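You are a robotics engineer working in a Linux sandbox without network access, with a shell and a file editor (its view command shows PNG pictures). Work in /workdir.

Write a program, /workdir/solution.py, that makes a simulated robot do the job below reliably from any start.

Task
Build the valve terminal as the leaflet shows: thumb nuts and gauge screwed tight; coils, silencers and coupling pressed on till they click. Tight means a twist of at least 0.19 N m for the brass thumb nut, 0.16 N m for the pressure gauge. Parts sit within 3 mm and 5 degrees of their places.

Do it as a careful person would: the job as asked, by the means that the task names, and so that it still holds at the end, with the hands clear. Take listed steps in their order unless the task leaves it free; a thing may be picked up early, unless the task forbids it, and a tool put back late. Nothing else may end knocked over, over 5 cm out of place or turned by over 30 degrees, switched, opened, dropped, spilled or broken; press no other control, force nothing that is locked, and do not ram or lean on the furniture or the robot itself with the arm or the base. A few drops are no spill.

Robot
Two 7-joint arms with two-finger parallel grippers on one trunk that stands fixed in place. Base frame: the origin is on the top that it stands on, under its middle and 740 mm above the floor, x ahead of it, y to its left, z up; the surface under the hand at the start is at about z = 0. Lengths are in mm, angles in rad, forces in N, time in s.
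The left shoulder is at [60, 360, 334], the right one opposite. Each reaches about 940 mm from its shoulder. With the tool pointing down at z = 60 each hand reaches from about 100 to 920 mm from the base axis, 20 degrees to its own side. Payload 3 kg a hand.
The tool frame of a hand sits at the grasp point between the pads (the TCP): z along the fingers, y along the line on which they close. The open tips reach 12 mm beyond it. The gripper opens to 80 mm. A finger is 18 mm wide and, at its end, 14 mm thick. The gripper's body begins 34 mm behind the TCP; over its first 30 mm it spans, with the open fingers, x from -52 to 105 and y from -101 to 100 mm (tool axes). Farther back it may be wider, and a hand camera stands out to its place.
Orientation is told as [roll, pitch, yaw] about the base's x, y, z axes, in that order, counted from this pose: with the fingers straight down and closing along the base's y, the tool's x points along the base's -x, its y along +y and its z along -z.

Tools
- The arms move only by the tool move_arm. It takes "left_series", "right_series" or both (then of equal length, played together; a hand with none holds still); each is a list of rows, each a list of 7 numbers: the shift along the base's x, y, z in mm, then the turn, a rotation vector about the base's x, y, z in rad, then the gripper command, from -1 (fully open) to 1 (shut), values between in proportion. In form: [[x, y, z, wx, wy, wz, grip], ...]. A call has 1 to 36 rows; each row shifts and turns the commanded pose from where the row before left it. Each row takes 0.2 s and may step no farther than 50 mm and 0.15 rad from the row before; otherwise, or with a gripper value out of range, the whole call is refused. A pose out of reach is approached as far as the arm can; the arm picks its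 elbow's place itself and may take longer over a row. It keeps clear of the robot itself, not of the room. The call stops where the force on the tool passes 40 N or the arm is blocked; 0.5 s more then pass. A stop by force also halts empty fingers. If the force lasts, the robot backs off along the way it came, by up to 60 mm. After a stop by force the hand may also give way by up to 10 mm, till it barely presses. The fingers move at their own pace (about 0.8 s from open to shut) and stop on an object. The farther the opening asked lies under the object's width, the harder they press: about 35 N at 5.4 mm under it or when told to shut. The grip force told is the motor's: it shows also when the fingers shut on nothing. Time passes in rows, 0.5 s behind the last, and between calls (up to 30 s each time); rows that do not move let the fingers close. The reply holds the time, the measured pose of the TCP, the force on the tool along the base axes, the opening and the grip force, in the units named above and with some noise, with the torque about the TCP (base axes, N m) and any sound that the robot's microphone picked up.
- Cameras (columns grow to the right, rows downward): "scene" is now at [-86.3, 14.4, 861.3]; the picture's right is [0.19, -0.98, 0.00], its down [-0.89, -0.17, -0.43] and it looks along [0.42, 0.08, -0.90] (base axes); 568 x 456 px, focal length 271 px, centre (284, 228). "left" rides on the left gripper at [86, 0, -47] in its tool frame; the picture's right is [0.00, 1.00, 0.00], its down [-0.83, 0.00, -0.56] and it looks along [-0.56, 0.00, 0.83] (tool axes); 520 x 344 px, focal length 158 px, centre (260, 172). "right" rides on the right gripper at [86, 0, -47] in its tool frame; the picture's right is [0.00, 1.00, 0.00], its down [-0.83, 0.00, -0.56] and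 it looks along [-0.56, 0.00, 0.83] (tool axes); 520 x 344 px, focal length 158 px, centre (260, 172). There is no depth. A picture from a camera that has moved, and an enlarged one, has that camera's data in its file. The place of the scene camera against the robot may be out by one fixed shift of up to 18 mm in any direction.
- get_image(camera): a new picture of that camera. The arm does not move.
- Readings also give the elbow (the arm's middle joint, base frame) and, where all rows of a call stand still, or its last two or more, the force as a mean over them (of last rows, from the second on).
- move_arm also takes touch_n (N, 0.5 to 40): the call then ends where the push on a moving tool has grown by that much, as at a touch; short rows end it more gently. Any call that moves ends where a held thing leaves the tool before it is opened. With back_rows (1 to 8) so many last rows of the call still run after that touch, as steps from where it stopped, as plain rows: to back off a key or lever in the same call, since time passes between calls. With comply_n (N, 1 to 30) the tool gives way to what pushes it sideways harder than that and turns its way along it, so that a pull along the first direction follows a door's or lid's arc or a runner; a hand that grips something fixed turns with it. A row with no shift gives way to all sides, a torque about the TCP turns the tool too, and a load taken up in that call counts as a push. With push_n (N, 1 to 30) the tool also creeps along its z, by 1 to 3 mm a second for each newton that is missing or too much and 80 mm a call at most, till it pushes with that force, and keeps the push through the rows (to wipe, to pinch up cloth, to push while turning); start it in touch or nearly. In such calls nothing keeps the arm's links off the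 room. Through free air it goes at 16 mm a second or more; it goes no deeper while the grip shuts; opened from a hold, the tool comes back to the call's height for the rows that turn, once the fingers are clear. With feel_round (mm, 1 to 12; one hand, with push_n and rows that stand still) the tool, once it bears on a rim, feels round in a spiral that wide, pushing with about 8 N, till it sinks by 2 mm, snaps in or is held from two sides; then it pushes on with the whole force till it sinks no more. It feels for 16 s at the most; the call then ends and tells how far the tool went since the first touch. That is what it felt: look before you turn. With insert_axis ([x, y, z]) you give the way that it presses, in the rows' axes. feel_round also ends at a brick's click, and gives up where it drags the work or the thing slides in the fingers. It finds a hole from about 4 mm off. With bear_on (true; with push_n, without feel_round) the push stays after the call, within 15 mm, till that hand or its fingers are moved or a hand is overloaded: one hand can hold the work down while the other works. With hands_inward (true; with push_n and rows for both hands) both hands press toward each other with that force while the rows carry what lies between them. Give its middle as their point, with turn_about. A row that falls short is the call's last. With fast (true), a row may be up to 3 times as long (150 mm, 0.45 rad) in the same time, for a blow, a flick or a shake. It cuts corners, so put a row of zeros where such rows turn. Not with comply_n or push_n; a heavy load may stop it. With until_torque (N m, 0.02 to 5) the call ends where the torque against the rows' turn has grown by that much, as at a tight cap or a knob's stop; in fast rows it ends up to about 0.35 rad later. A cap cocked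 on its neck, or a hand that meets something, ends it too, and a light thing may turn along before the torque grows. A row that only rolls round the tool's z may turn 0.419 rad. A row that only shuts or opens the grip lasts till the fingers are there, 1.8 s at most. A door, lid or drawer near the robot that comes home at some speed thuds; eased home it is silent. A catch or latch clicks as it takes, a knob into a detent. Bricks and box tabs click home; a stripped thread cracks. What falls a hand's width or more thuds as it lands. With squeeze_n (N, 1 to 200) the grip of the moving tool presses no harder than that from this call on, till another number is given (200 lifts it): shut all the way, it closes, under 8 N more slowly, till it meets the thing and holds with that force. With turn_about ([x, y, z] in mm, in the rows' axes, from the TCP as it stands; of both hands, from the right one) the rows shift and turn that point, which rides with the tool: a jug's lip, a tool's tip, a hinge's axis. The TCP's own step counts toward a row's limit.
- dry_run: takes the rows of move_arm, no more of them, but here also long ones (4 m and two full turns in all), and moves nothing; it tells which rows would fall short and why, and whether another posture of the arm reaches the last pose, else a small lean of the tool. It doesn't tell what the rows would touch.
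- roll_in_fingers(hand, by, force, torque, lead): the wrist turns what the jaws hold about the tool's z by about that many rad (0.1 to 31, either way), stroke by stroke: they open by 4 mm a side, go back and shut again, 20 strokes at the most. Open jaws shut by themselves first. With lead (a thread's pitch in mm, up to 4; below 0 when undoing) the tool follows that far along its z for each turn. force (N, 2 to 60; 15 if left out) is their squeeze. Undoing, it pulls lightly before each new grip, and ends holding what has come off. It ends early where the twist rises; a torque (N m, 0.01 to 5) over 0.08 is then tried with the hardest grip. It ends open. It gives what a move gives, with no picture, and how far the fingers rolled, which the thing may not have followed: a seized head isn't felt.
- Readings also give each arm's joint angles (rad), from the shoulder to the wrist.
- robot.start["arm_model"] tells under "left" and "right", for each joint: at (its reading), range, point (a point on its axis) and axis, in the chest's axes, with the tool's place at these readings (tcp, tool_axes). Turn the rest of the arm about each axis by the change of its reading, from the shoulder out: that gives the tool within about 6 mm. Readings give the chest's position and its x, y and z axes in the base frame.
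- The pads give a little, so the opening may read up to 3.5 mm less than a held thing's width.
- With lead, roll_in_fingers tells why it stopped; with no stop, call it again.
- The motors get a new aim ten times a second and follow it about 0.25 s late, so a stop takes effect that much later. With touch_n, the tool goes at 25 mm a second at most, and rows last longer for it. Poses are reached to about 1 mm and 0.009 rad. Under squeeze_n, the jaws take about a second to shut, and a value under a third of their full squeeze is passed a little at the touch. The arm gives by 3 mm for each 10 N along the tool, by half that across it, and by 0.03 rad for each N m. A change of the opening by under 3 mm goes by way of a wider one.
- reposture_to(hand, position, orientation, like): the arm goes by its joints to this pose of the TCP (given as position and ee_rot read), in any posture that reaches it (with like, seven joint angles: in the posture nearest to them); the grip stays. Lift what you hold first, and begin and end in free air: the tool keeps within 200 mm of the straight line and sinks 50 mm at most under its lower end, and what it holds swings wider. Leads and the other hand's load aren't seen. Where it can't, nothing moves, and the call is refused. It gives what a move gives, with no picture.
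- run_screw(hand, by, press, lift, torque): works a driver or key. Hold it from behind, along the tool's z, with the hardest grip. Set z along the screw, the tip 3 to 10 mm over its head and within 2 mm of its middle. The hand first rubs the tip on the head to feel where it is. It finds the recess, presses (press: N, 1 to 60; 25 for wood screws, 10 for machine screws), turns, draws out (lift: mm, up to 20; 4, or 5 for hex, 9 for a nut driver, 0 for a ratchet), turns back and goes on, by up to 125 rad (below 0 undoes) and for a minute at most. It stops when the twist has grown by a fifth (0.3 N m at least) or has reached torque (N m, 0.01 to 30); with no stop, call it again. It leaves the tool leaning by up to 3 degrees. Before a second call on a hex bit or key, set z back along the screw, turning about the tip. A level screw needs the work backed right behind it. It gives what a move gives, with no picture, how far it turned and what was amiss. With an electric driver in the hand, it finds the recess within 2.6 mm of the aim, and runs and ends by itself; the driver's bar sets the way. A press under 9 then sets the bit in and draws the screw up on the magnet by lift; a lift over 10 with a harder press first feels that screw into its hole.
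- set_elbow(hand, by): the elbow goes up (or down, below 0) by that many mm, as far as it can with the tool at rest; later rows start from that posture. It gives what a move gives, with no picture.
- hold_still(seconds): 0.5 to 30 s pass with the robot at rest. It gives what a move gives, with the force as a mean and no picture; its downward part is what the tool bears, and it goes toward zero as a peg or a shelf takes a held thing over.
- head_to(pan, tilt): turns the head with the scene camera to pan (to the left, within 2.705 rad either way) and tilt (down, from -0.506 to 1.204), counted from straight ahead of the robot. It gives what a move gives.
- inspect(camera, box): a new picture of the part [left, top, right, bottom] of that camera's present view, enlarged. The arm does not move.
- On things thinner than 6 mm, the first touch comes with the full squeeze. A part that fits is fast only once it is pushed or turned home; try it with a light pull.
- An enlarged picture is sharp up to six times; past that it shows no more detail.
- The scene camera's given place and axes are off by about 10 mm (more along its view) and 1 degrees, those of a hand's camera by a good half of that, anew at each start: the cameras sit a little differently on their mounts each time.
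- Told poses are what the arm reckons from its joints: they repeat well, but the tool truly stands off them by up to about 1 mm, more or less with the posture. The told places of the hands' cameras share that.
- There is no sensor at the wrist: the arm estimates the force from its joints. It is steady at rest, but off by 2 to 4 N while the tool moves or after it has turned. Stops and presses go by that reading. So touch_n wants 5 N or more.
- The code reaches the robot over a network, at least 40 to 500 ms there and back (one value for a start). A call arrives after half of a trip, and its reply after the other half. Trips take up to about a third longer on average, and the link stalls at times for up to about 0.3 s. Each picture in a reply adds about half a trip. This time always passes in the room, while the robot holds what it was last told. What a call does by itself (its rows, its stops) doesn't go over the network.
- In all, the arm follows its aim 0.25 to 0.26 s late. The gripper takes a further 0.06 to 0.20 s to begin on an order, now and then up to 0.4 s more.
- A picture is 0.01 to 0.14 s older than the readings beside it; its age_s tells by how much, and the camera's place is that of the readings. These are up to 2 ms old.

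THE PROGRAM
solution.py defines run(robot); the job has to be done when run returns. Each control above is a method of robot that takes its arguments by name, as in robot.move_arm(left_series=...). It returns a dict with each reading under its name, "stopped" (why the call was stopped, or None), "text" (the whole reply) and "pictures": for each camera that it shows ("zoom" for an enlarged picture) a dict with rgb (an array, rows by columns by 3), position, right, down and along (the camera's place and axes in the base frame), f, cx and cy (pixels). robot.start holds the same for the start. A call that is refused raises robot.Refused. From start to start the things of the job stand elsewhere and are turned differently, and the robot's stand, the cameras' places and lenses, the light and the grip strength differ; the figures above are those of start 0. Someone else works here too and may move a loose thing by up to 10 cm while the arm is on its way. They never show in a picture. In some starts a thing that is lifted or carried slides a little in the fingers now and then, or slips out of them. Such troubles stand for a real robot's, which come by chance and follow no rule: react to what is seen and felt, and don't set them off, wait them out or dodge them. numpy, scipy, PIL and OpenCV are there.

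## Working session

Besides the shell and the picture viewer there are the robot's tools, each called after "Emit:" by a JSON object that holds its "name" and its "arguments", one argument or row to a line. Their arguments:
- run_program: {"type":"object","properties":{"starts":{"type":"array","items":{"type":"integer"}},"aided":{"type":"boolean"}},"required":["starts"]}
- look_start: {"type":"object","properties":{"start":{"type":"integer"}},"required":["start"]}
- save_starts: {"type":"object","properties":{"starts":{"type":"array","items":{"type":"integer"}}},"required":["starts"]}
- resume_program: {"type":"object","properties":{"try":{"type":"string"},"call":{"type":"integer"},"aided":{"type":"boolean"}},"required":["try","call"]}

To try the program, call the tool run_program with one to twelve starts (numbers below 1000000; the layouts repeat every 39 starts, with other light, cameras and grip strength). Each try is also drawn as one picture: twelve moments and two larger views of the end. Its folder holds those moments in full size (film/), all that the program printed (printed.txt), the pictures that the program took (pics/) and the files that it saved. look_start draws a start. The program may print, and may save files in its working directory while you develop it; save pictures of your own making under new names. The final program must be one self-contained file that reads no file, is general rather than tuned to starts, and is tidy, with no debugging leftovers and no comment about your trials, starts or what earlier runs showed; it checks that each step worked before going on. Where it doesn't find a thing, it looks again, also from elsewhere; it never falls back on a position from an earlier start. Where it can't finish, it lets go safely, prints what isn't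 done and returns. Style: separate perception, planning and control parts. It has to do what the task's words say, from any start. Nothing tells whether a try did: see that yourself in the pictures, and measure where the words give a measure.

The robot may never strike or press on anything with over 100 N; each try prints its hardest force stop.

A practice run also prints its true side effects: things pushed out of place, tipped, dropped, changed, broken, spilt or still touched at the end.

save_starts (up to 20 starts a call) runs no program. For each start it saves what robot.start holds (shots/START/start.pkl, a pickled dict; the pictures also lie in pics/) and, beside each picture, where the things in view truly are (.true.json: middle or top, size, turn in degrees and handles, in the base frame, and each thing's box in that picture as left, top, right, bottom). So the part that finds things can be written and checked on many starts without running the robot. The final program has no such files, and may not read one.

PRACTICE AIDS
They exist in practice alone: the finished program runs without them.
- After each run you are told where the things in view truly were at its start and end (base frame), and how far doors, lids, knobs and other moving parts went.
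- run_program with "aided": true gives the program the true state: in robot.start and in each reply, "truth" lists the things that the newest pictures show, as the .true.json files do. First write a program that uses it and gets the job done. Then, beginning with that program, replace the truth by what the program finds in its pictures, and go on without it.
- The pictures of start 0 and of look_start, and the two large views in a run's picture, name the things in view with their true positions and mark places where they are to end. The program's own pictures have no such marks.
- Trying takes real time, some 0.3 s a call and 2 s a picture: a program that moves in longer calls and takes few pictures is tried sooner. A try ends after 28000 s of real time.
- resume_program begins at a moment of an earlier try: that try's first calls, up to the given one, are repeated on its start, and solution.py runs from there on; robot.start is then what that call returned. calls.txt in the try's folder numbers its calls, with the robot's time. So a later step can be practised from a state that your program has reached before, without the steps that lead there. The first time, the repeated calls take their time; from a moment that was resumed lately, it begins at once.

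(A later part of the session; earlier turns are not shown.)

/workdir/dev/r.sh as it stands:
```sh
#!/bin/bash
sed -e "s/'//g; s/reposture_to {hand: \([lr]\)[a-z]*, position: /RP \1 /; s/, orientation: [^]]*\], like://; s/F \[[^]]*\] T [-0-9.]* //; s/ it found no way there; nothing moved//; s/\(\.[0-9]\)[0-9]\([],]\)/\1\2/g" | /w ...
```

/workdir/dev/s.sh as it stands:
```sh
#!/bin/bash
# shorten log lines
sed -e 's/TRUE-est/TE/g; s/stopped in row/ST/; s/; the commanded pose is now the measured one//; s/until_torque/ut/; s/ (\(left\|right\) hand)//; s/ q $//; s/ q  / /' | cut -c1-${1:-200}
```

```bash
cd /workdir && cat dev/foot.py | head -120; sed -n '489,520p' runs/036_start49/out.txt | dev/r.sh 200
```

```text
# ---- dev footer ----
import sys as _sys, time as _time, pickle as _pickle, traceback as _tb, os as _os
np.set_printoptions(precision=3, suppress=True, linewidth=200)
def _d(t):
    if t is None: return 'None'
    return f'{t.kind.name.split()[-1]}({t.pose[0,3]:.1f},{t.pose[1,3]:.1f},{t.pose[2,3]:.1f} y{np.degrees(bearing(t.pose[:3,0])):.1f} t{np.degrees(t.tilt()):.1f} m{t.match:.2f})'
def _t(T):
    return 'None' if T is None else f'[{T[0,3]:.1f},{T[1,3]:.1f},{T[2,3]:.1f} h{np.degrees(wrapped(heading_of(T))):.0f} l{-np.degrees(np.arctan2(T[2,0],-T[2,2])):.0f}]'
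class _Proxy:
    def __init__(s, r, n=0): s._r, s.n, s.start, s.Refused, s.t, s.truth = r, n, r.start, r.Refused, 0, None
    limit, h = 1e9, 'right'
    def __getattr__(s, name):
        if name.startswith('_'): raise AttributeError(name)
        f = getattr(s._r, name)
        def g(**k):
            s.n += 1
            opts = {a: (len(b) if a.endswith('series') else np.round(b, 2).tolist() if isinstance(b, (list, float)) else b) for a, b in k.items() if a != 'insert_axis'}
            try: r = f(**k)
            except s.Refused as e:
                print(f'  #{s.n} {name} {opts} REFUSED {e}', flush=True); s.n -= 1; raise
            s.t = r.get('time_s', s.t)
            if s.t > s.limit: raise SystemError('dev limit')
            if r.get('truth'): s.truth = r['truth']
            h = s.h = k.get('hand') or ('left' if 'left_series' in k else 'right' if 'right_series' in k else s.h)
            if name == 'dry_run': print(f'  #{s.n} dry', 'ok' if 'every row' in r['text'] else r['text'][:330].replace('\n', ' '), flush=True)
            elif h + '_position' in r and name != 'head_to':
                extra = [l for l in r['text'].split('\n') if not l.startswith(('left_', 'right_', 'chest', 'head pan', 'time_s', 'left joints', 'right joints', 'stops so'))]
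                print(f'  #{s.n} t{s.t:.0f}', '' if name == 'move_arm' else name, str(opts).replace("'", '').replace('_series', ''), r[h + '_position'], r[h + '_ee_rot'], 'F', r[h + '_force'], 'T', r[h + '_wrist_torque'][2], 'o', r[h + '_opening'], 'q', np.round(r[h + '_joint angles'], 1).tolist() if name != 'move_arm' or len(k[h + '_series']) > 8 else '', *extra, flush=True)
            else: print(f'  #{s.n} {name}', *opts.values(), flush=True)
            return r
        return g
def _wrap(owner, name, show):
    f = owner[name] if isinstance(owner, dict) else getattr(owner, name)
    def g(*a, **k):
        t = _time.process_time(); r = f(*a, **k); t = _time.process_time() - t
        if not (name in ('plan', 'drag') and not a[-2 if name == 'plan' else -1]): print(f'{name}:', show(r, *a), f'cpu{t:.1f}' if t > .5 else '', flush=True); return r
    owner.__setitem__(name, g) if isinstance(owner, dict) else setattr(owner, name, g)
_wrap(Bench, 'take_stock', lambda r, *a: _dump('stock', *a) + ' '.join(_d(t) for t in r))
_wrap(Planner, 'plan', lambda r, s, step, things, *a: f'{step.part.name} of {len(things)}: ' + (f'{r.side} cost {r.cost:.1f} {_d(r.thing)} {_t(r.pick.tool)} w{r.grasp.width} o{r.pick.opening} c{r.pick.cost:.1f}' if r else 'None'))
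def _true(kind, p):
    T = [t for t in (_R[0].truth or []) if 'centre' in t and kind.name.split()[-1] in t['name']]
    if not T: return ''
    t = min(T, key=lambda t: norm(np.array(t['centre']) - p))
    return f"TRUE-est {np.round(np.array(t['centre']) - p, 1)} y{t['yaw']} t{t['tilt']}"
_wrap(globals(), 'fit_load', lambda r, v, t, l: _dump('load', v, t, l) + f'{_d(l)} -> {_d(r)} ' + _true(l.kind, carried(t, r.middle)))
_wrap(globals(), 'calibrate', lambda r, v, *a: f'{np.r_[difference(np.eye(4), r[0])]} {r[1][:2,3]} {bearing(r[1][:3,0]):.4f} agree {r[2]:.2f}/{len(v)}')
_wrap(globals(), 'find_manifold', lambda r, *a: _d(r))
_wrap(globals(), 'find_leaflet', lambda r, *a: _d(r))
_wrap(globals(), 'fit_seated', lambda r, v, t, o: _dump('seated', v, t, o) + f'{_d(t)} -> {_d(r)} ' + _true(t.kind, t.middle))
_wrap(globals(), 'fit_resting', lambda r, v, t, o: _dump('resting', v, t, o) + f'{_d(t)} -> {_d(r)} ' + _true(t.kind, r.middle))
_wrap(Planner, 'drag', lambda r, *a: f'{r.side} {_t(r.pick.tool)} {r.drag}' if r else 'None')
_wrap(Planner, 'stroke', lambda r, *a: f'{r.side} {_t(r.tool)} o{r.opening} a{r.angle:.1f} c{r.cost:.1f}' if r else 'None')
_fit = fit_pose
def fit_pose(*a, **k):
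    r = _fit(*a, **k); who = _sys._getframe(1).f_code.co_name
    if who not in ('best_fit', '<listcomp>', 'fit_load', 'fit_seated', 'fit_resting'): print(f'fit[{who}]: {_d(a[1])} -> {_d(r)}', _dump(who, a, k, r), _true(r.kind, r.middle), flush=True)
    return r
class _Pickler(_pickle.Pickler):
    def persistent_id(s, o):
        if isinstance(o, _Proxy): return 'robot'
        if isinstance(o, (Kind, type)):
            for n, v in globals().items():
                if v is o: return n
    def reducer_override(s, o):
        return (View, o._args) if isinstance(o, View) else NotImplemented
_vi = View.__init__
def _v(s, *a): _vi(s, *a); s._args = a
View.__init__ = _v
_R, LIMIT = [None], 520
def _dump(name, *a):
    if not _R[0]: return ''
    with open(f'd_{_R[0].n}_{name}.pkl', 'wb') as f: _Pickler(f).dump(a)
    return ''
def _restore(path, robot):
    class U(_pickle.Unpickler):
        def persistent_load(s, n): return robot if n == 'robot' else globals()[n]
    return U(open(path, 'rb')).load()
_persist = Job.persist
def _p(s, action, *a):
    if not s.bench or action.__name__ == '<lambda>': return _persist(s, action, *a)
    print(f'== {action.__name__} {len(s.bench.seated)} {a[0].part.name if a and isinstance(a[0], Step) else ""} call {s.robot.n} t{s.robot.t:.0f}', flush=True)
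    with open(f'state_{s.robot.n}.pkl', 'wb') as f: _Pickler(f).dump(s.__dict__)
    s.robot.limit = s.robot.t + LIMIT if s.robot.t else 1e9
    return _persist(s, action, *a)
Job.persist = _p
_run = run
def run(robot):
    out = _sys.stdout; _sys.stdout = open('out.txt', 'w'); t = _time.time()
    robot = _R[0] = _Proxy(robot, RESUME[1] if RESUME else 0); robot.t = robot.start.get('time_s', 0)
    if RESUME:
        def init(s, r):
            s.__dict__.update(_restore(f'/workdir/runs/{RESUME[0]}/state_{RESUME[1]}.pkl', r))
        Job.__init__, Job.prepare = init, lambda s: True
    try: (globals().get('experiment') or _run)(robot)
    except Exception: print(_tb.format_exc()); print(_tb.format_exc()[-600:], file=out)
    print(f'END t{robot.t:.0f} real {_time.time() - t:.0f} cpu {_time.process_time():.0f}', flush=True)
    _sys.stdout = out
== put_on 9 thumb nut call 368 t600
plan: thumb nut of 1: None cpu0.8
plan: thumb nut of 2: right cost 3.2 nut(526.1,-573.9,0.0 y136.5 t0.0 m0.99) [526.1,-573.9,15.5 h-15 l0] w24.5 o42.5 c0.0 
  #369 dry ok
  #370 t607  {right: 17} [526.4, -573.3, 116.5] [-0.007, 0.005, -0.264] o 42.6 q [-1.3, 0.4, 0.8, 2.3, -0.6, 0.6, 0.2]
  #371 inspect right [131, 76, 364, 230]
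take_stock: coil(589.6,-692.3,-0.0 y-38.7 t0.0 m1.00) silencer(492.5,-514.0,-0.0 y48.7 t0.0 m0.89) coupling(476.7,-617.3,0.0 y118.8 t0.0 m0.92) nut(525.1,-572.6,0.0 y128.1 t0.0 m0.97) cpu0.9
plan: thumb nut of 1: right cost 3.2 nut(525.1,-572.6,0.0 y128.1 t0.0 m0.97) [525.1,-572.6,15.5 h-15 l0] w24.5 o42.5 c0.0 
  #372 t610  {right: 4} [524.4, -573.9, 33.9] [-0.007, 0.005, -0.264] o 42.6
  #373 inspect right [183, 175, 351, 286]
fit_resting: nut(525.1,-572.6,0.0 y128.1 t0.0 m0.97) -> nut(524.8,-572.5,0.0 y122.9 t0.0 m0.89) TE [0.2 1.5 0.5] y-48.0 t0 
fit[fetch]: nut(524.8,-572.5,0.0 y122.9 t0.0 m0.89) -> nut(525.0,-572.6,-0.0 y129.7 t0.0 m0.97)  TE [-0.   1.6  0.5] y-48.0 t0
  #374 t612  {right: 1} [524.4, -573.8, 33.9] [-0.007, 0.005, -0.264] o 42.6
  #375 t614  {right: 5, touch_n: 8} [524.3, -573.1, 15.0] [-0.007, 0.007, -0.262] o 42.6
  #376 t614  {right: 1, touch_n: 8} [525.2, -574.1, 13.6] [-0.007, 0.007, -0.262] o 42.6
  #377 t616  {right: 1, touch_n: 8} [525.1, -572.8, 15.5] [-0.007, 0.005, -0.264] o 42.6
  #378 t616  {right: 1, touch_n: 8} [525.1, -572.8, 15.4] [-0.005, -0.004, -0.264] o 42.6
  #379 t618  {right: 1} [525.0, -572.8, 15.4] [-0.005, -0.004, -0.264] o 23.9
  #380 t620  {right: 5} [524.2, -572.9, 117.2] [-0.007, 0.002, -0.263] o 23.9
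  #381 dry ok
  #382 t624  {right: 12} [338.2, -193.0, 117.8] [-0.044, 0.042, -0.001] o 23.9 q [-1.7, 0.3, 2.1, 2.9, -0.5, 0.5, 0.9]
  #383 t625  {right: 1} [339.5, -193.2, 112.9] [-0.049, 0.035, 0.005] o 23.9
  #384 inspect right [188, 211, 339, 311]
fit_load: nut(0.2,0.0,15.4 y-180.0 t179.8 m1.00) -> nut(0.1,-0.0,15.4 y180.0 t179.8 m0.90) TE [-0.2 -0.4 -0. ] y-33.0 t4 
  #385 t627  {right: 4, touch_n: 8} [338.9, -193.4, 100.7] [0.001, -0.002, 0.003] o 23.9
  #386 t628  {right: 1, touch_n: 8} [339.0, -192.5, 100.8] [0.0, -0.002, 0.003] o 23.9
  #387 t630  {right: 9, push_n: 8, comply_n: 3} [339.7, -192.0, 89.4] [0.001, 0.0, 0.005] o 23.9 q [-1.5, 0.1, 1.9, 2.9, -0.3, 0.2, 0.7] ST 9: the force on the tool passed its limit at 40 N (the readi
  #388 t632  {right: 1} [339.7, -192.0, 89.3] [0.0, 0.0, 0.005] o 38.9
  #389 t633  {right: 3} [339.8, -191.9, 116.9] [-0.047, 0.0, 0.003] o 38.9
  #390 inspect right [186, 165, 342, 268]
fit_seated: nut(339.4,-192.7,68.0 y-0.0 t0.0 m1.00) -> nut(339.2,-192.6,74.2 y-0.0 t0.0 m0.94) TE [-0.4  0.7  5.5] y-34.0 t0 
== screw 10 thumb nut call 390 t633
```

```bash
cd /workdir && grep -n "coil" runs/036_start49/out.txt | head -40 | cut -c1-330
```

```text
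90:take_stock: plate(285.1,-103.1,10.0 y-178.2 t0.0 m0.89) plate(280.6,65.3,10.0 y180.0 t0.0 m0.85) plate(286.2,18.7,10.0 y173.3 t0.0 m0.85) plate(281.6,-49.9,10.0 y166.7 t0.0 m0.88) block(386.1,-111.7,-0.0 y153.7 t0.0 m0.95) nut(526.1,-573.9,0.0 y136.5 t0.0 m0.99) nut(447.2,-532.2,0.0 y135.4 t0.0 m0.97) coil(442.0,-282.1,-0.0 y
92:plan: seal plate of 3: right cost 11.9 coil(433.7,-334.9,0.0 y159.3 t0.0 m0.73) [433.7,-334.9,18.0 h30 l0] w24.6 o42.6 c0.0 cpu15.1
99:take_stock: coil(441.4,-281.8,-0.0 y127.4 t0.0 m0.93) coil(433.2,-334.6,-0.0 y157.6 t0.0 m0.86) cpu0.7
100:plan: seal plate of 1: right cost 10.0 coil(433.2,-334.6,-0.0 y157.6 t0.0 m0.86) [433.2,-334.6,18.0 h30 l0] w24.6 o42.6 c0.0 cpu2.5
103:fit_resting: coil(433.2,-334.6,-0.0 y157.6 t0.0 m0.86) -> coil(433.0,-334.4,-0.0 y157.5 t0.0 m0.89) TRUE-est [-0.   0.4  0.9] y-17.0 t0 
104:fit[fetch]: coil(433.0,-334.4,-0.0 y157.5 t0.0 m0.89) -> coil(433.1,-334.5,-0.0 y154.6 t0.0 m0.88)  TRUE-est [-0.1  0.5  0.9] y-17.0 t0
121:take_stock: nut(446.8,-531.4,0.0 y137.6 t0.0 m0.99) coil(441.4,-281.6,-0.0 y124.6 t0.0 m0.89) silencer(492.4,-513.6,-0.0 y50.4 t0.0 m0.95) coil(416.5,-236.2,12.3 y-81.7 t90.0 m0.98) cpu5.8
122:plan: seal plate of 3: right cost 10.9 coil(441.4,-281.6,-0.0 y124.6 t0.0 m0.89) [441.4,-281.6,18.0 h-15 l0] w24.6 o42.6 c1.1 cpu8.2
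126:take_stock: coil(416.6,-236.2,12.3 y-81.7 t90.0 m0.91) coil(441.6,-281.5,-0.0 y126.3 t0.0 m0.82) cpu0.5
127:plan: seal plate of 1: right cost 11.1 coil(441.6,-281.5,-0.0 y126.3 t0.0 m0.82) [441.6,-281.5,18.0 h-15 l0] w24.6 o42.6 c1.0 cpu3.0
130:fit_resting: coil(441.6,-281.5,-0.0 y126.3 t0.0 m0.82) -> coil(441.6,-281.7,-0.0 y126.8 t0.0 m0.90) TRUE-est [-0.6  0.7  0.9] y-113.0 t0 
131:fit[fetch]: coil(441.6,-281.7,-0.0 y126.8 t0.0 m0.90) -> coil(441.6,-281.6,0.0 y127.2 t0.0 m0.87)  TRUE-est [-0.6  0.6  0.8] y-113.0 t0
140:fit_load: coil(-0.3,0.0,18.4 y180.0 t179.9 m1.00) -> coil(-0.4,-0.1,18.4 y-180.0 t179.9 m0.82) TRUE-est [-0.7  0.5  0.8] y-144.0 t0 
313:take_stock: coil(174.9,60.0,-0.0 y83.2 t0.0 m0.88) valve(206.0,-1.1,-0.0 y60.8 t0.1 m0.79) 
495:take_stock: coil(589.6,-692.3,-0.0 y-38.7 t0.0 m1.00) silencer(492.5,-514.0,-0.0 y48.7 t0.0 m0.89) coupling(476.7,-617.3,0.0 y118.8 t0.0 m0.92) nut(525.1,-572.6,0.0 y128.1 t0.0 m0.97) cpu0.9
701:== put_on 11 valve coil call 547 t981
702:plan: valve coil of 1: None cpu0.8
703:plan: valve coil of 3: right cost 4.7 coil(589.6,-692.3,-0.0 y-38.7 t0.0 m1.00) [589.6,-692.3,23.0 h-30 l0] w24.6 o42.6 c0.0 cpu1.2
710:take_stock: coil(589.3,-692.2,-0.0 y-35.6 t0.0 m0.90) 
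711:plan: valve coil of 1: right cost 5.0 coil(589.3,-692.2,-0.0 y-35.6 t0.0 m0.90) [589.3,-692.2,23.0 h-30 l0] w24.6 o42.6 c0.0 
714:fit_resting: coil(589.3,-692.2,-0.0 y-35.6 t0.0 m0.90) -> coil(589.5,-692.2,-0.0 y-35.5 t0.0 m0.92) TRUE-est [-0.5  1.2  0.9] y-144.0 t0 
715:fit[fetch]: coil(589.5,-692.2,-0.0 y-35.5 t0.0 m0.92) -> coil(589.4,-692.2,0.0 y-33.7 t0.0 m0.90)  TRUE-est [-0.4  1.2  0.8] y-144.0 t0
724:fit_load: coil(0.4,0.0,23.4 y180.0 t179.9 m1.00) -> coil(0.1,-0.2,23.4 y180.0 t179.9 m0.69) TRUE-est [-0.8  0.5  1.2] y-114.0 t3 
732:fit_seated: coil(369.4,-234.7,60.0 y-0.0 t0.0 m1.00) -> coil(369.3,-234.9,60.2 y-0.0 t0.1 m0.97) TRUE-est [-0.4  0.7  0.8] y-114.0 t0 
733:== put_on 12 valve coil call 570 t1021
734:plan: valve coil of 1: None cpu0.6
735:plan: valve coil of 2: right cost 11.5 coil(174.9,60.0,-0.0 y83.2 t0.0 m0.88) [174.9,60.0,23.0 h75 l0] w24.6 o42.6 c0.0 cpu20.7
739:take_stock: coil(175.7,60.3,-0.0 y84.3 t0.0 m0.90) cpu0.6
740:plan: valve coil of 1: right cost 11.4 coil(175.7,60.3,-0.0 y84.3 t0.0 m0.90) [175.7,60.3,23.0 h75 l0] w24.6 o42.6 c0.0 cpu9.7
743:fit_resting: coil(175.7,60.3,-0.0 y84.3 t0.0 m0.90) -> coil(175.1,60.4,-0.0 y83.2 t0.0 m0.95) TRUE-est [-0.1  0.6  0.9] y73.0 t0 
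744:fit[fetch]: coil(175.1,60.4,-0.0 y83.2 t0.0 m0.95) -> coil(175.3,60.3,-0.0 y89.0 t0.0 m0.92)  TRUE-est [-0.3  0.7  0.9] y73.0 t0
758:fit_load: coil(-1.0,0.0,22.6 y180.0 t180.0 m1.00) -> coil(-1.9,-0.2,22.5 y-180.0 t180.0 m0.82) TRUE-est [0.  0.  0.8] y-47.0 t0 
767:fit_seated: coil(369.4,-278.7,60.0 y-0.0 t0.0 m1.00) -> coil(369.2,-278.8,59.9 y-0.0 t0.1 m0.96) TRUE-est [-0.4  0.7  0.8] y-46.0 t0 
768:== put_on 13 valve coil call 596 t1089
769:plan: valve coil of 1: None cpu1.0
777:take_stock: coil(416.4,-236.1,12.3 y-81.2 t90.0 m0.99) cpu6.5
778:plan: valve coil of 1: None cpu1.0
786:take_stock: coil(415.6,-236.2,12.3 y-80.2 t90.0 m0.99) cpu7.7
787:plan: valve coil of 1: None cpu0.9
800:plan: valve coil of 1: None cpu0.9
```

```bash
cd /workdir && sed -n '91,240p' runs/036_start49/out.txt | grep -v "^  #" | cut -c1-170; sed -n 1,75p src/b_things.py
```

```text
== put_on 0 seal plate call 74 t97
plan: seal plate of 3: right cost 11.9 coil(433.7,-334.9,0.0 y159.3 t0.0 m0.73) [433.7,-334.9,18.0 h30 l0] w24.6 o42.6 c0.0 cpu15.1
take_stock: coil(441.4,-281.8,-0.0 y127.4 t0.0 m0.93) coil(433.2,-334.6,-0.0 y157.6 t0.0 m0.86) cpu0.7
plan: seal plate of 1: right cost 10.0 coil(433.2,-334.6,-0.0 y157.6 t0.0 m0.86) [433.2,-334.6,18.0 h30 l0] w24.6 o42.6 c0.0 cpu2.5
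fit_resting: coil(433.2,-334.6,-0.0 y157.6 t0.0 m0.86) -> coil(433.0,-334.4,-0.0 y157.5 t0.0 m0.89) TRUE-est [-0.   0.4  0.9] y-17.0 t0 
fit[fetch]: coil(433.0,-334.4,-0.0 y157.5 t0.0 m0.89) -> coil(433.1,-334.5,-0.0 y154.6 t0.0 m0.88)  TRUE-est [-0.1  0.5  0.9] y-17.0 t0
trying again: the right arm was stopped: stopped in row 1 (right hand): the held thing left the tool; the commanded pose is now the measured one
take_stock: nut(446.8,-531.4,0.0 y137.6 t0.0 m0.99) coil(441.4,-281.6,-0.0 y124.6 t0.0 m0.89) silencer(492.4,-513.6,-0.0 y50.4 t0.0 m0.95) coil(416.5,-236.2,12.3 y-81.7 t
plan: seal plate of 3: right cost 10.9 coil(441.4,-281.6,-0.0 y124.6 t0.0 m0.89) [441.4,-281.6,18.0 h-15 l0] w24.6 o42.6 c1.1 cpu8.2
take_stock: coil(416.6,-236.2,12.3 y-81.7 t90.0 m0.91) coil(441.6,-281.5,-0.0 y126.3 t0.0 m0.82) cpu0.5
plan: seal plate of 1: right cost 11.1 coil(441.6,-281.5,-0.0 y126.3 t0.0 m0.82) [441.6,-281.5,18.0 h-15 l0] w24.6 o42.6 c1.0 cpu3.0
fit_resting: coil(441.6,-281.5,-0.0 y126.3 t0.0 m0.82) -> coil(441.6,-281.7,-0.0 y126.8 t0.0 m0.90) TRUE-est [-0.6  0.7  0.9] y-113.0 t0 
fit[fetch]: coil(441.6,-281.7,-0.0 y126.8 t0.0 m0.90) -> coil(441.6,-281.6,0.0 y127.2 t0.0 m0.87)  TRUE-est [-0.6  0.6  0.8] y-113.0 t0
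fit_load: coil(-0.3,0.0,18.4 y180.0 t179.9 m1.00) -> coil(-0.4,-0.1,18.4 y-180.0 t179.9 m0.82) TRUE-est [-0.7  0.5  0.8] y-144.0 t0 
plan: seal plate of 2: right cost 16.6 silencer(182.5,-275.1,0.0 y47.8 t0.0 m0.83) [185.8,-271.8,36.8 h45 l-50] w16 o34.0 c0.0 cpu4.7
take_stock: silencer(182.9,-275.7,-0.0 y52.9 t0.0 m0.97) cpu0.5
plan: seal plate of 1: right cost 16.2 silencer(182.9,-275.7,-0.0 y52.9 t0.0 m0.97) [186.1,-272.4,36.8 h45 l-50] w16 o34.0 c0.0 cpu5.1
fit_resting: silencer(182.9,-275.7,-0.0 y52.9 t0.0 m0.97) -> silencer(182.9,-276.0,-0.0 y50.6 t0.0 m0.95) TRUE-est [0.1 1.  0.5] y-123.0 t0 
fit[fetch]: silencer(182.9,-276.0,-0.0 y50.6 t0.0 m0.95) -> silencer(182.9,-276.0,-0.0 y53.3 t0.0 m0.92)  TRUE-est [0.1 1.  0.5] y-123.0 t0
fit_load: silencer(-25.6,0.0,26.8 y180.0 t129.7 m1.00) -> silencer(-25.4,0.0,27.0 y-180.0 t129.7 m0.47) TRUE-est [-0.4 -0.4 -0. ] y-33.0 t0 
plan: seal plate of 1: None cpu0.6
plan: seal plate of 4: left cost 2.1 plate(285.1,-103.1,10.0 y-178.2 t0.0 m0.89) [285.1,-103.1,19.5 h-88 l0] w56 o74.0 c0.0 
take_stock: block(385.9,-111.7,-0.0 y153.8 t0.0 m0.92) plate(281.1,-49.8,10.0 y166.5 t0.0 m0.86) plate(284.6,-103.3,10.0 y-178.1 t0.0 m0.91) cpu0.5
plan: seal plate of 1: left cost 0.5 plate(284.6,-103.3,10.0 y-178.1 t0.0 m0.91) [284.6,-103.3,19.5 h-88 l0] w56 o74.0 c0.0 
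fit_resting: plate(284.6,-103.3,10.0 y-178.1 t0.0 m0.91) -> plate(284.5,-103.5,9.9 y-178.2 t0.0 m0.93) TRUE-est [0.5 0.5 0.1] y-88.0 t0 
fit[fetch]: plate(284.5,-103.5,9.9 y-178.2 t0.0 m0.93) -> plate(284.5,-103.5,9.8 y-178.1 t0.1 m0.91)  TRUE-est [0.5 0.5 0.2] y-88.0 t0
fit_load: plate(-0.1,0.0,9.1 y-90.0 t179.8 m1.00) -> plate(0.1,0.2,9.2 y-90.0 t179.9 m0.89) TRUE-est [ 0.7  1.  -0.3] y-90.0 t0 
fit_seated: plate(354.8,-234.6,28.0 y-0.1 t0.0 m1.00) -> plate(355.1,-234.7,27.5 y-0.1 t0.2 m0.98) TRUE-est [0.2 0.6 0. ] y-90.0 t0 
== put_on 1 seal plate call 164 t288
plan: seal plate of 1: None cpu0.6
plan: seal plate of 3: left cost 2.3 plate(281.1,-49.8,10.0 y166.5 t0.0 m0.86) [281.1,-49.8,19.5 h-104 l0] w56 o74.0 c0.0 
take_stock: plate(286.1,19.0,10.0 y173.1 t0.0 m0.96) valve(206.7,-0.3,-0.0 y60.4 t0.0 m0.70) plate(281.4,-49.7,9.9 y166.9 t0.0 m0.91) cpu1.7
plan: seal plate of 1: left cost 2.2 plate(281.4,-49.7,9.9 y166.9 t0.0 m0.91) [281.4,-49.7,19.4 h-103 l0] w56 o74.0 c0.0 
fit_resting: plate(281.4,-49.7,9.9 y166.9 t0.0 m0.91) -> plate(281.2,-49.7,9.9 y166.6 t0.0 m0.96) TRUE-est [-0.2 -0.3  0.1] y-103.0 t0 
fit[fetch]: plate(281.2,-49.7,9.9 y166.6 t0.0 m0.96) -> plate(281.3,-49.8,9.8 y166.7 t0.1 m0.93)  TRUE-est [-0.3 -0.2  0.2] y-103.0 t0
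fit_load: plate(0.1,0.0,9.5 y-90.0 t179.8 m1.00) -> plate(-0.0,0.1,9.5 y-90.0 t179.8 m0.98) TRUE-est [0.2 0.2 0. ] y90.0 t0 
fit_seated: plate(354.8,-278.6,28.0 y-0.1 t0.0 m1.00) -> plate(354.8,-278.9,27.5 y-0.4 t0.1 m1.00) TRUE-est [0.2 0.6 0. ] y90.0 t0 
== put_on 2 seal plate call 185 t321
plan: seal plate of 1: None cpu0.7
# ======================================================================================================================
# The things of the job
# ======================================================================================================================

class Kind:
    """A sort of thing. Its origin is the middle of its underside, and its length lies along x.

    period: the least turn about z after which it looks the same; 0 if it is round.
    rests:  the ways in which it can lie on a level surface, as rotation vectors; the first is the usual one.
    """

    def __init__(self, name, solids, period, rests=((0, 0, 0),), spacing=5.0):
        self.name, self.solids, self.period = name, solids, period
        self.colours = np.array([solid.colour for solid in solids] + [ANY])
        self.points = np.vstack([surface(solid, spacing) for solid in solids if solid.half.min() > 0.1])
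        low, high = self.points.min(0), self.points.max(0)
        self.middle, self.size = (low + high) / 2, high - low
        self.corners = self.middle + CORNERS * self.size / 2
        turns = [pose(turn=turn) for turn in rests]
        self.rests = [raised(turn, -carried(turn, self.points)[:, 2].min()) for turn in turns]


class Part(Kind):
    """A sort of part, and how it is handled.

    widths:   its width between the pads, for each of its axes along which they may close.
    zone:     the stretch of its height on which the pads hold.
    holds:    places of the grasp point (off its middle, over its underside) in a grasp from above, the best first.
    entry:    how far above its seat it meets the pins, studs or port that it goes on.
    clicks:   whether it is pressed on till it clicks.
    thread:   how far it is screwed down; 0 if it has no thread.
    """

    def __init__(self, name, solids, period, rests, widths, zone, holds, entry, clicks=False, thread=0):
        super().__init__(name, solids, period, ((0, 0, 0), *rests))
        self.widths, self.zone, self.holds = widths, zone, holds
        self.entry, self.clicks, self.thread = entry, clicks, thread


class Thing:
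    """A thing of some kind at some pose; match tells how well it agreed with a picture, from 0 to 1."""

    def __init__(self, kind, frame, match=1.0):
        self.kind, self.pose, self.match = kind, frame, match
        self.middle = carried(frame, kind.middle)

    def points(self):
        return carried(self.pose, self.kind.points)

    def tilt(self):
        return angle_between(self.pose[:3, 2], (0, 0, 1))

    def settled(self):
        """The thing as it comes to rest on the table."""
        excess = min((self.tilt() - Thing(self.kind, rest).tilt() for rest in self.kind.rests), key=abs)
        frame = moved(self.pose, turn=excess * unit(np.cross(self.pose[:3, 2], (0, 0, 1))), about=self.middle)
        return Thing(self.kind, raised(frame, -carried(frame, self.kind.points)[:, 2].min()))


def distance(points, things):
    """The least distance between some points and some things."""
    return min((gaps(thing.kind.solids, carried(inv(thing.pose), np.atleast_2d(points))).min() for thing in things),
               default=np.inf)


LYING, ON_LEFT, ON_RIGHT, UPSIDE_DOWN = (0, PI / 2, 0), (PI / 2, 0, 0), (-PI / 2, 0, 0), (0, PI, 0)

PLATE = Part("seal plate",
             [box((-28, 28), (-12, 12), (0, 4), GREEN)]
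             + [disc(radius, 4, ANY, (x, 0)) for x, radius in ((-17, 4), (-8, 2.5), (0, 2.5), (8, 2.5), (17, 4))],
             PI, (), widths={0: 56, 1: 24}, zone=(0, 4), holds=((0, 9.5), (0, 13.2)), entry=12)
VALVE = Part("solenoid valve",
             [box((-28, 28), (-12, 12), (0, 28)), box((-28.03, -27.97), (-9, 9), (5, 23), DARK)]
             + [box((-23, 23), (y - 0.03, y + 0.03), (6.7, 22.5), BLUE) for y in (-12, 12)]
             + [box((-14, 14), (y - 0.06, y + 0.06), (9.6, 19.5), ANY) for y in (-12, 12)]
```

```bash
cd /workdir && sed -n 75,165p src/b_things.py; cat dev/g.py
```

```text
             + [box((-14, 14), (y - 0.06, y + 0.06), (9.6, 19.5), ANY) for y in (-12, 12)]
             + bevelled(4.3, (28, 51), YELLOW, 1.3, (14, 0)),
             2 * PI, (ON_LEFT, ON_RIGHT), widths={0: 56, 1: 24}, zone=(0, 28), holds=((0, 22), (0, 30)), entry=8)
BLOCK = Part("blanking block",
             [box((-28, 28), (-12, 12), (0, 28), RED)] + [disc(4, 0, ANY, (x, 0)) for x in (-17, 17)],
             PI, (ON_LEFT, UPSIDE_DOWN), widths={0: 56, 1: 24}, zone=(0, 28), holds=((0, 22), (0, 30)), entry=8)
BAR = Part("clamp bar",
           [box((-120, 120), (-8, 8), (0, 8), BLUE)] + [disc(4, 8, ANY, (x, 0)) for x in (-108, 108)],
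           PI, (), widths={1: 16}, zone=(0, 8), holds=[(x, 13.5) for x in (28, 60, -28, 95, -60, -95)], entry=20)
NUT = Part("thumb nut",
           [cylinder(7, (0, 5), YELLOW), *bevelled(12.35, (5, 15), YELLOW, 0.6), disc(3.2, 15, ANY), disc(3.2, 0, ANY)],
           0, (UPSIDE_DOWN, LYING), widths={1: 24.5}, zone=(5, 15), holds=((0, 15.5),), entry=12, thread=6)
COIL = Part("valve coil",
            bevelled(12.3, (0, 22), DARK, 0.8) + bevelled(8, (22, 26.3), YELLOW, 0.7),
            0, (LYING, UPSIDE_DOWN), widths={1: 24.6}, zone=(0, 22), holds=((0, 18), (0, 23)), entry=23, clicks=True)
GAUGE = Part("pressure gauge",
             [cylinder(4.7, (0, 18), YELLOW), *bevelled(18, (18, 33), DARK, 1), disc(16, 33, PALE)],
             0, ((0, 0.93, 0), LYING, UPSIDE_DOWN), widths={1: 36}, zone=(18, 33), holds=((0, 36),), entry=7, thread=3)
COUPLING = Part("hose coupling",
                [cylinder(4.7, (0, 12)), cylinder(8.5, (12, 28), DARK), cylinder(7, (28, 31.5), BLUE),
                 cylinder(8.5, (31.5, 34), BLUE), disc(4, 34, ANY)],
                0, (LYING, UPSIDE_DOWN), widths={1: 17}, zone=(12, 34), holds=((0, 28), (0, 33)), entry=12, clicks=True)
SILENCER = Part("silencer",
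                [cylinder(4.7, (0, 12), DARK), cylinder(9, (12, 17), DARK), *bevelled(8, (17, 45), PALE, 1)],
                0, (LYING,), widths={1: 16}, zone=(21, 45), holds=((0, 41),), entry=12, clicks=True)
PARTS = (PLATE, VALVE, BLOCK, BAR, NUT, COIL, GAUGE, COUPLING, SILENCER)
# The parts that look much the same upside down, each with a model whose edges all show only then.
UNDERSIDES = {NUT: Kind("hub of a nut", NUT.solids[:1], 0), BLOCK: BLOCK}

WORK_AREA = box((-400, 380), (-560, 555), (0, 60))  # in the manifold's frame
STATIONS, STUDS, PORTS, MANIFOLD_TOP, RAIL_TOP = (66, 22, -22, -66), (108, -108), (90, 30, -30, -90), 28, 10
MANIFOLD = Kind("manifold",
                [box((-92, 36), (-124, 124), (0, 28))]
                + [box((x - 9, x + 9), (-140, 140), (0, 5)) for x in (-78, 20)]
                + [cylinder(3, (28, 40), at=(x, y)) for x in (-17, 17) for y in STATIONS]
                + [cylinder(3, (28, 80), at=(-16, y)) for y in STUDS]
                + [disc(3, 28, DARK, (x, y)) for x in (-8, 0, 8) for y in STATIONS]
                + [disc(6, 28, ANY, (-68, y)) for y in PORTS], 2 * PI, spacing=7)

# Things that are not part of the terminal: they are told from the parts and kept clear of.
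HOLDER = Kind("holder", [box((-100, 100), (-18, 18), (0, 15), DARK)], PI, spacing=7)
CAP = Kind("cylinder cap", [cylinder(20, (0, 14), BLUE), disc(5, 14, ANY)], 0)
RAIL = Kind("rail under a plate", [box((-14, 14), (-38, 38), (0, RAIL_TOP))], PI)
SURROUNDINGS = Kind("wall and boards of the neighbouring benches",
                    [box((420, 421), (-900, 900), (0, 600)), box((170, 420), (545, 1100), (0, 275)),
                     box((170, 420), (-1200, -650), (0, 275))], 2 * PI, spacing=20)
UNSEEN = Kind("whatever may stand on the benches", [box((250, 900), (-1200, 1200), (0, 280))], 2 * PI, spacing=20)
CLUTTER = Kind("unknown thing", [cylinder(9, (0, 25), ANY)], 0)
LEAFLET = Kind("leaflet",
               [box((0, 297), (-212, 212), (-25, 0), ANY), box((50, 59.5), (-154.5, -51.5), (-0.03, 0.03), BLUE)]
               + [box(xs, ys, (-0.03, 0.03), RED) for xs, ys in (((59.5, 78.5), (-121.5, -108.5)),
                                                                 ((66, 73), (79, 89)), ((51, 60), (83, 95)))]
               + [disc(6.7, 0, YELLOW, (54.5, y)) for y in (-45, -161)]
               + [disc(4.6, 0, YELLOW, at) for at in ((60, 55), (81.5, 141), (70.5, -68), (70.5, -91), (70.5, -138.5))],
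               2 * PI, ((0, -1.082, 0),), spacing=14)

# The leaflet's steps in their order: each part and its seat in the manifold's frame.
Step = namedtuple("Step", "number part seat")
STEPS = [Step(number, *step) for number, step in enumerate(
    [(PLATE, pose((0, y, 28))) for y in STATIONS]
    + [(part, pose((0, y, 32))) for part, y in zip((VALVE, VALVE, BLOCK, VALVE), STATIONS)]
    + [(BAR, pose((-16, 0, 60), (0, 0, PI / 2)))]
    + [(NUT, pose((-16, y, 68))) for y in STUDS]
    + [(COIL, pose((14, STATIONS[k], 60))) for k in (0, 1, 3)]
    + [(GAUGE, pose((-68, PORTS[2], 21))), (COUPLING, pose((-68, PORTS[1], 16)))]
    + [(SILENCER, pose((-68, PORTS[k], 16))) for k in (0, 3)])]
TIGHT = {NUT: 0.19, GAUGE: 0.16}
GIVE = {NUT: 0.5, GAUGE: 0.06}  # how far a part may have to be screwed on after it has met its seat
THREAD_PITCH = 1.0

# The gripper in its tool frame.
TIP = 12.0
HAND_BODY = [box((-23, 23), (-101, 101), (-100, -34)), box((-52, 0), (-16, 16), (-100, -45)),
             box((0, 105), (-17, 17), (-90, -62)), box((68, 98), (-17, 17), (-70, -43)),
             cylinder(48, (-260, -100))]
HAND_POINTS = np.vstack([surface(solid, 25) for solid in HAND_BODY])


def fingers(opening):
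    inner = opening / 2
    return [box((-width, width), (side * inner, side * (inner + thickness)), zs)
            for side in (-1, 1) for width, thickness, zs in ((9, 14, (-8, TIP)), (10, 20, (-20, -8)),
                                                             (11, 27, (-36, -20)))]


def finger_corners(opening):
    return np.vstack([solid.middle + CORNERS * solid.half for solid in fingers(opening)])


OPEN_FINGERS = finger_corners(80)
GRIPPER_POINTS = np.vstack([surface(solid, 35) for solid in HAND_BODY[:-1]] + [finger_corners(40)[1::2]])
import sys,glob,time
_s=''.join(open(f).read().rstrip('\n')+'\n\n\n' for f in sorted(glob.glob('/workdir/src/[a-f]_*.py')))+open('/workdir/dev/foot.py').read()
open('/tmp/g_src.py','w').write(_s)
exec(compile(_s,'/tmp/g_src.py','exec'))
def state(run,n):
    global Step
    keep=Step
    if int(run[:3])<32: Step=namedtuple("Step","part seat")
    try: return _state(run,n)
    finally: Step=keep
def _state(run,n):
    j=Job.__new__(Job); j.__dict__.update(_restore(f'/workdir/runs/{run}/state_{n}.pkl',None)); return j
def dump(run,n,name): return _restore(f'/workdir/runs/{run}/d_{n}_{name}.pkl',None)
__all__=[k for k in dict(globals()) if not k.startswith('__')]
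```

```bash
cd /workdir && grep -n "^def \|^class \|^    def " src/c_perception.py && sed -n '/^def fit_load/,/^class Ground/p' src/c_perception.py | head -90
```

```text
5:def colour_shares(colours):
15:def camera_pose(picture):
23:class View:
26:    def __init__(self, picture, correction, screens):
42:    def sample(self, points):
55:def expected_edges(kind, eye, grain):
71:def hidden(points, eye, things):
80:def find_edges(view, kind, frame, reach, others=()):
94:    def likeness(wanted, other):
115:def fit_pose(views, thing, leeway, others=(), axes=np.eye(3), reach=4.0, pivot=None):
141:def best_first(scored):
149:class Ground:
156:    def __init__(self, views, low, high, height=0.0):
174:    def point(self, cells):
178:    def along_sight(self, points, z):
183:    def widened(self, mask, by):
187:    def render(self, thing):
197:    def shows(self, points):
203:    def explain(self, thing, margin=2.5):
211:    def score(self, thing, seed=None):
242:    def polish(self, thing, swing):
251:    def seeds(self, colour):
268:    def holes(self, mask):
272:    def readings(self, seed, kinds, floors):
293:    def recognise(self, kinds, floors, judge):
314:def find_manifold(views, low, high, yaws):
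338:def find_leaflet(ground, manifold):
352:def usual_leaflet(manifold):
357:def calibrate(views, sightings, manifold, manifold_leeway):
366:    def unpack(values):
369:    def misses(values, matches):
374:    def rough_match(view, sighting):
378:    def edge_match(view, frame, reach):
394:def calibrate_closely(views, sightings, manifold):
408:def best_fit(views, readings, others, least):
415:def fit_resting(views, thing, others):
426:def fit_load(views, tool, load):
440:def fit_seated(views, thing, others):
451:class Bench:
454:    def __init__(self, frames):
462:    def fix(self, thing):
468:    def things(self):
471:    def seat(self, step, side):
474:    def on_seat(self, step):
477:    def built(self):
480:    def in_view(self, ground, points):
483:    def has_room_for(self, thing):
487:    def take_stock(self, views, points):
531:    def floors(self, kind, point, slack):
def fit_load(views, tool, load):
    """Where a held thing sits in the tool's frame. Since it was last seen, it may have slid down or swivelled."""
    expected, kind = tool @ load.pose, load.kind
    freedom = dict(axes=spin(bearing(tool[:3, 1]))[:3, :3],
                   pivot=np.clip(carried(inv(load.pose), (0, 0, 4)), kind.corners.min(0), kind.corners.max(0)))
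    firm = fit_pose(views, Thing(kind, expected), (0.12, 0.35, 0.1, 0.002, 0.001, 0.004), reach=2.5, **freedom)
    tries = [(firm.match + 0.12, firm)]
    for drop in (1, 3, 5, 7, 9) if firm.match < 0.75 else ():
        slid = fit_pose(views, Thing(kind, raised(expected, -drop)), (0.12, 0.025, 0.5, 0.012, 0.001, 0.004), **freedom)
        tries.append((slid.match - drop / 100, slid))
    best = best_first(tries)[0][1]
    return Thing(kind, inv(tool) @ best.pose, best.match)


def fit_seated(views, thing, others):
    """A part as the views show it on its seat, or above it on its thread. None if they do not show it there."""
    part = thing.kind
    leeway = (0.4, 0.4, 3 if part.thread else 0.4, 0.005, 0.005, 0.02)
    fits = [fit_pose(views, Thing(part, raised(thing.pose, height)), leeway, others, reach=3.0)
            for height in range(0, part.thread + 1, 3)]
    best = max(fits, key=lambda fit: fit.match)
    shift = best.pose[:3, 3] - thing.pose[:3, 3]
    return best if best.match > 0.45 and norm(shift[:2]) < 2.5 and shift[2] < part.thread + 2 else None


class Bench:
    """What is known of the bench: the manifold, the parts seated on it, and all that lies or stands round it."""

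    def __init__(self, frames):
        self.frames = frames  # the manifold's pose as each arm has measured it, the nearer arm's first
        self.frame = next(iter(frames.values()))
        self.fixed, self.keep_out, self.seated, self.loose = [], [Thing(SURROUNDINGS, self.frame)], [], []
        area = surface(WORK_AREA, 25)
        self.spots = carried(self.frame, area[area[:, 2] == 0])
        self.fix(Thing(MANIFOLD, self.frame))

    def fix(self, thing):
        """Notes a thing that stays where it is. No part is looked for under it."""
        self.fixed.append(thing)
        self.spots = self.spots[KDTree(thing.points()[:, :2]).query(self.spots[:, :2])[0] > 15]
        self.seen = np.zeros(len(self.spots), bool)

    def things(self):
        return self.fixed + self.keep_out + self.seated + self.loose

    def seat(self, step, side):
        return self.frames[side] @ step.seat

    def on_seat(self, step):
        return self.seated[step.number] if step.number < len(self.seated) else None

    def built(self):
        return self.fixed + self.seated

    def in_view(self, ground, points):
        return ground.shows(points) & ~hidden(points, ground.eye, self.built())

    def has_room_for(self, thing):
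        inside = gaps([WORK_AREA], carried(inv(self.frame), [thing.middle * (1, 1, 0)]))[0] <= 0
        return inside and distance(thing.middle, self.built()) > 0

    def take_stock(self, views, points):
        """Renews what is known round the points: first checks the known parts, then looks for others.

        Gives the things that were found there. One that was clearly seen before is kept in mind if it is missed once.
        """
        ground = Ground(views, points.min(0), points.max(0))
        foreign = [thing for thing in self.loose if thing.kind not in PARTS and thing.match > 0.7]
        for thing in self.built() + foreign:
            ground.explain(thing, 8 if thing.kind is LEAFLET else 3.5)

        def shown(thing):
            return self.in_view(ground, thing.points()[::5]).mean()

        def judge(readings):
            return best_fit(views, readings, self.built(), 0.5) if readings[0].kind in PARTS else readings[0]

        found = []
        for thing in sorted(self.loose, key=lambda thing: -thing.match):
            if thing.kind in PARTS and shown(thing) > 0.6:
                again = ground.polish(thing, 0.06 * bool(thing.kind.period))[1]
                if again.match > 0.15 and norm(again.middle - thing.middle) < 10:
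                    again = best_fit(views, [again, Thing(thing.kind, thing.pose, again.match)], self.built(), 0.65)
                    if again:
                        found.append(again)
                        ground.explain(again)
        found += [thing for thing in ground.recognise((*PARTS, HOLDER, CAP), self.floors, judge)
                  if shown(thing) > 0.6 and self.has_room_for(thing)]
        shading = self.built() + [thing for thing in found + self.loose if thing.kind is not CLUTTER]
        found, kept = [thing for thing in found if thing.kind is not CLUTTER or distance(thing.middle, shading) > 16], []
```

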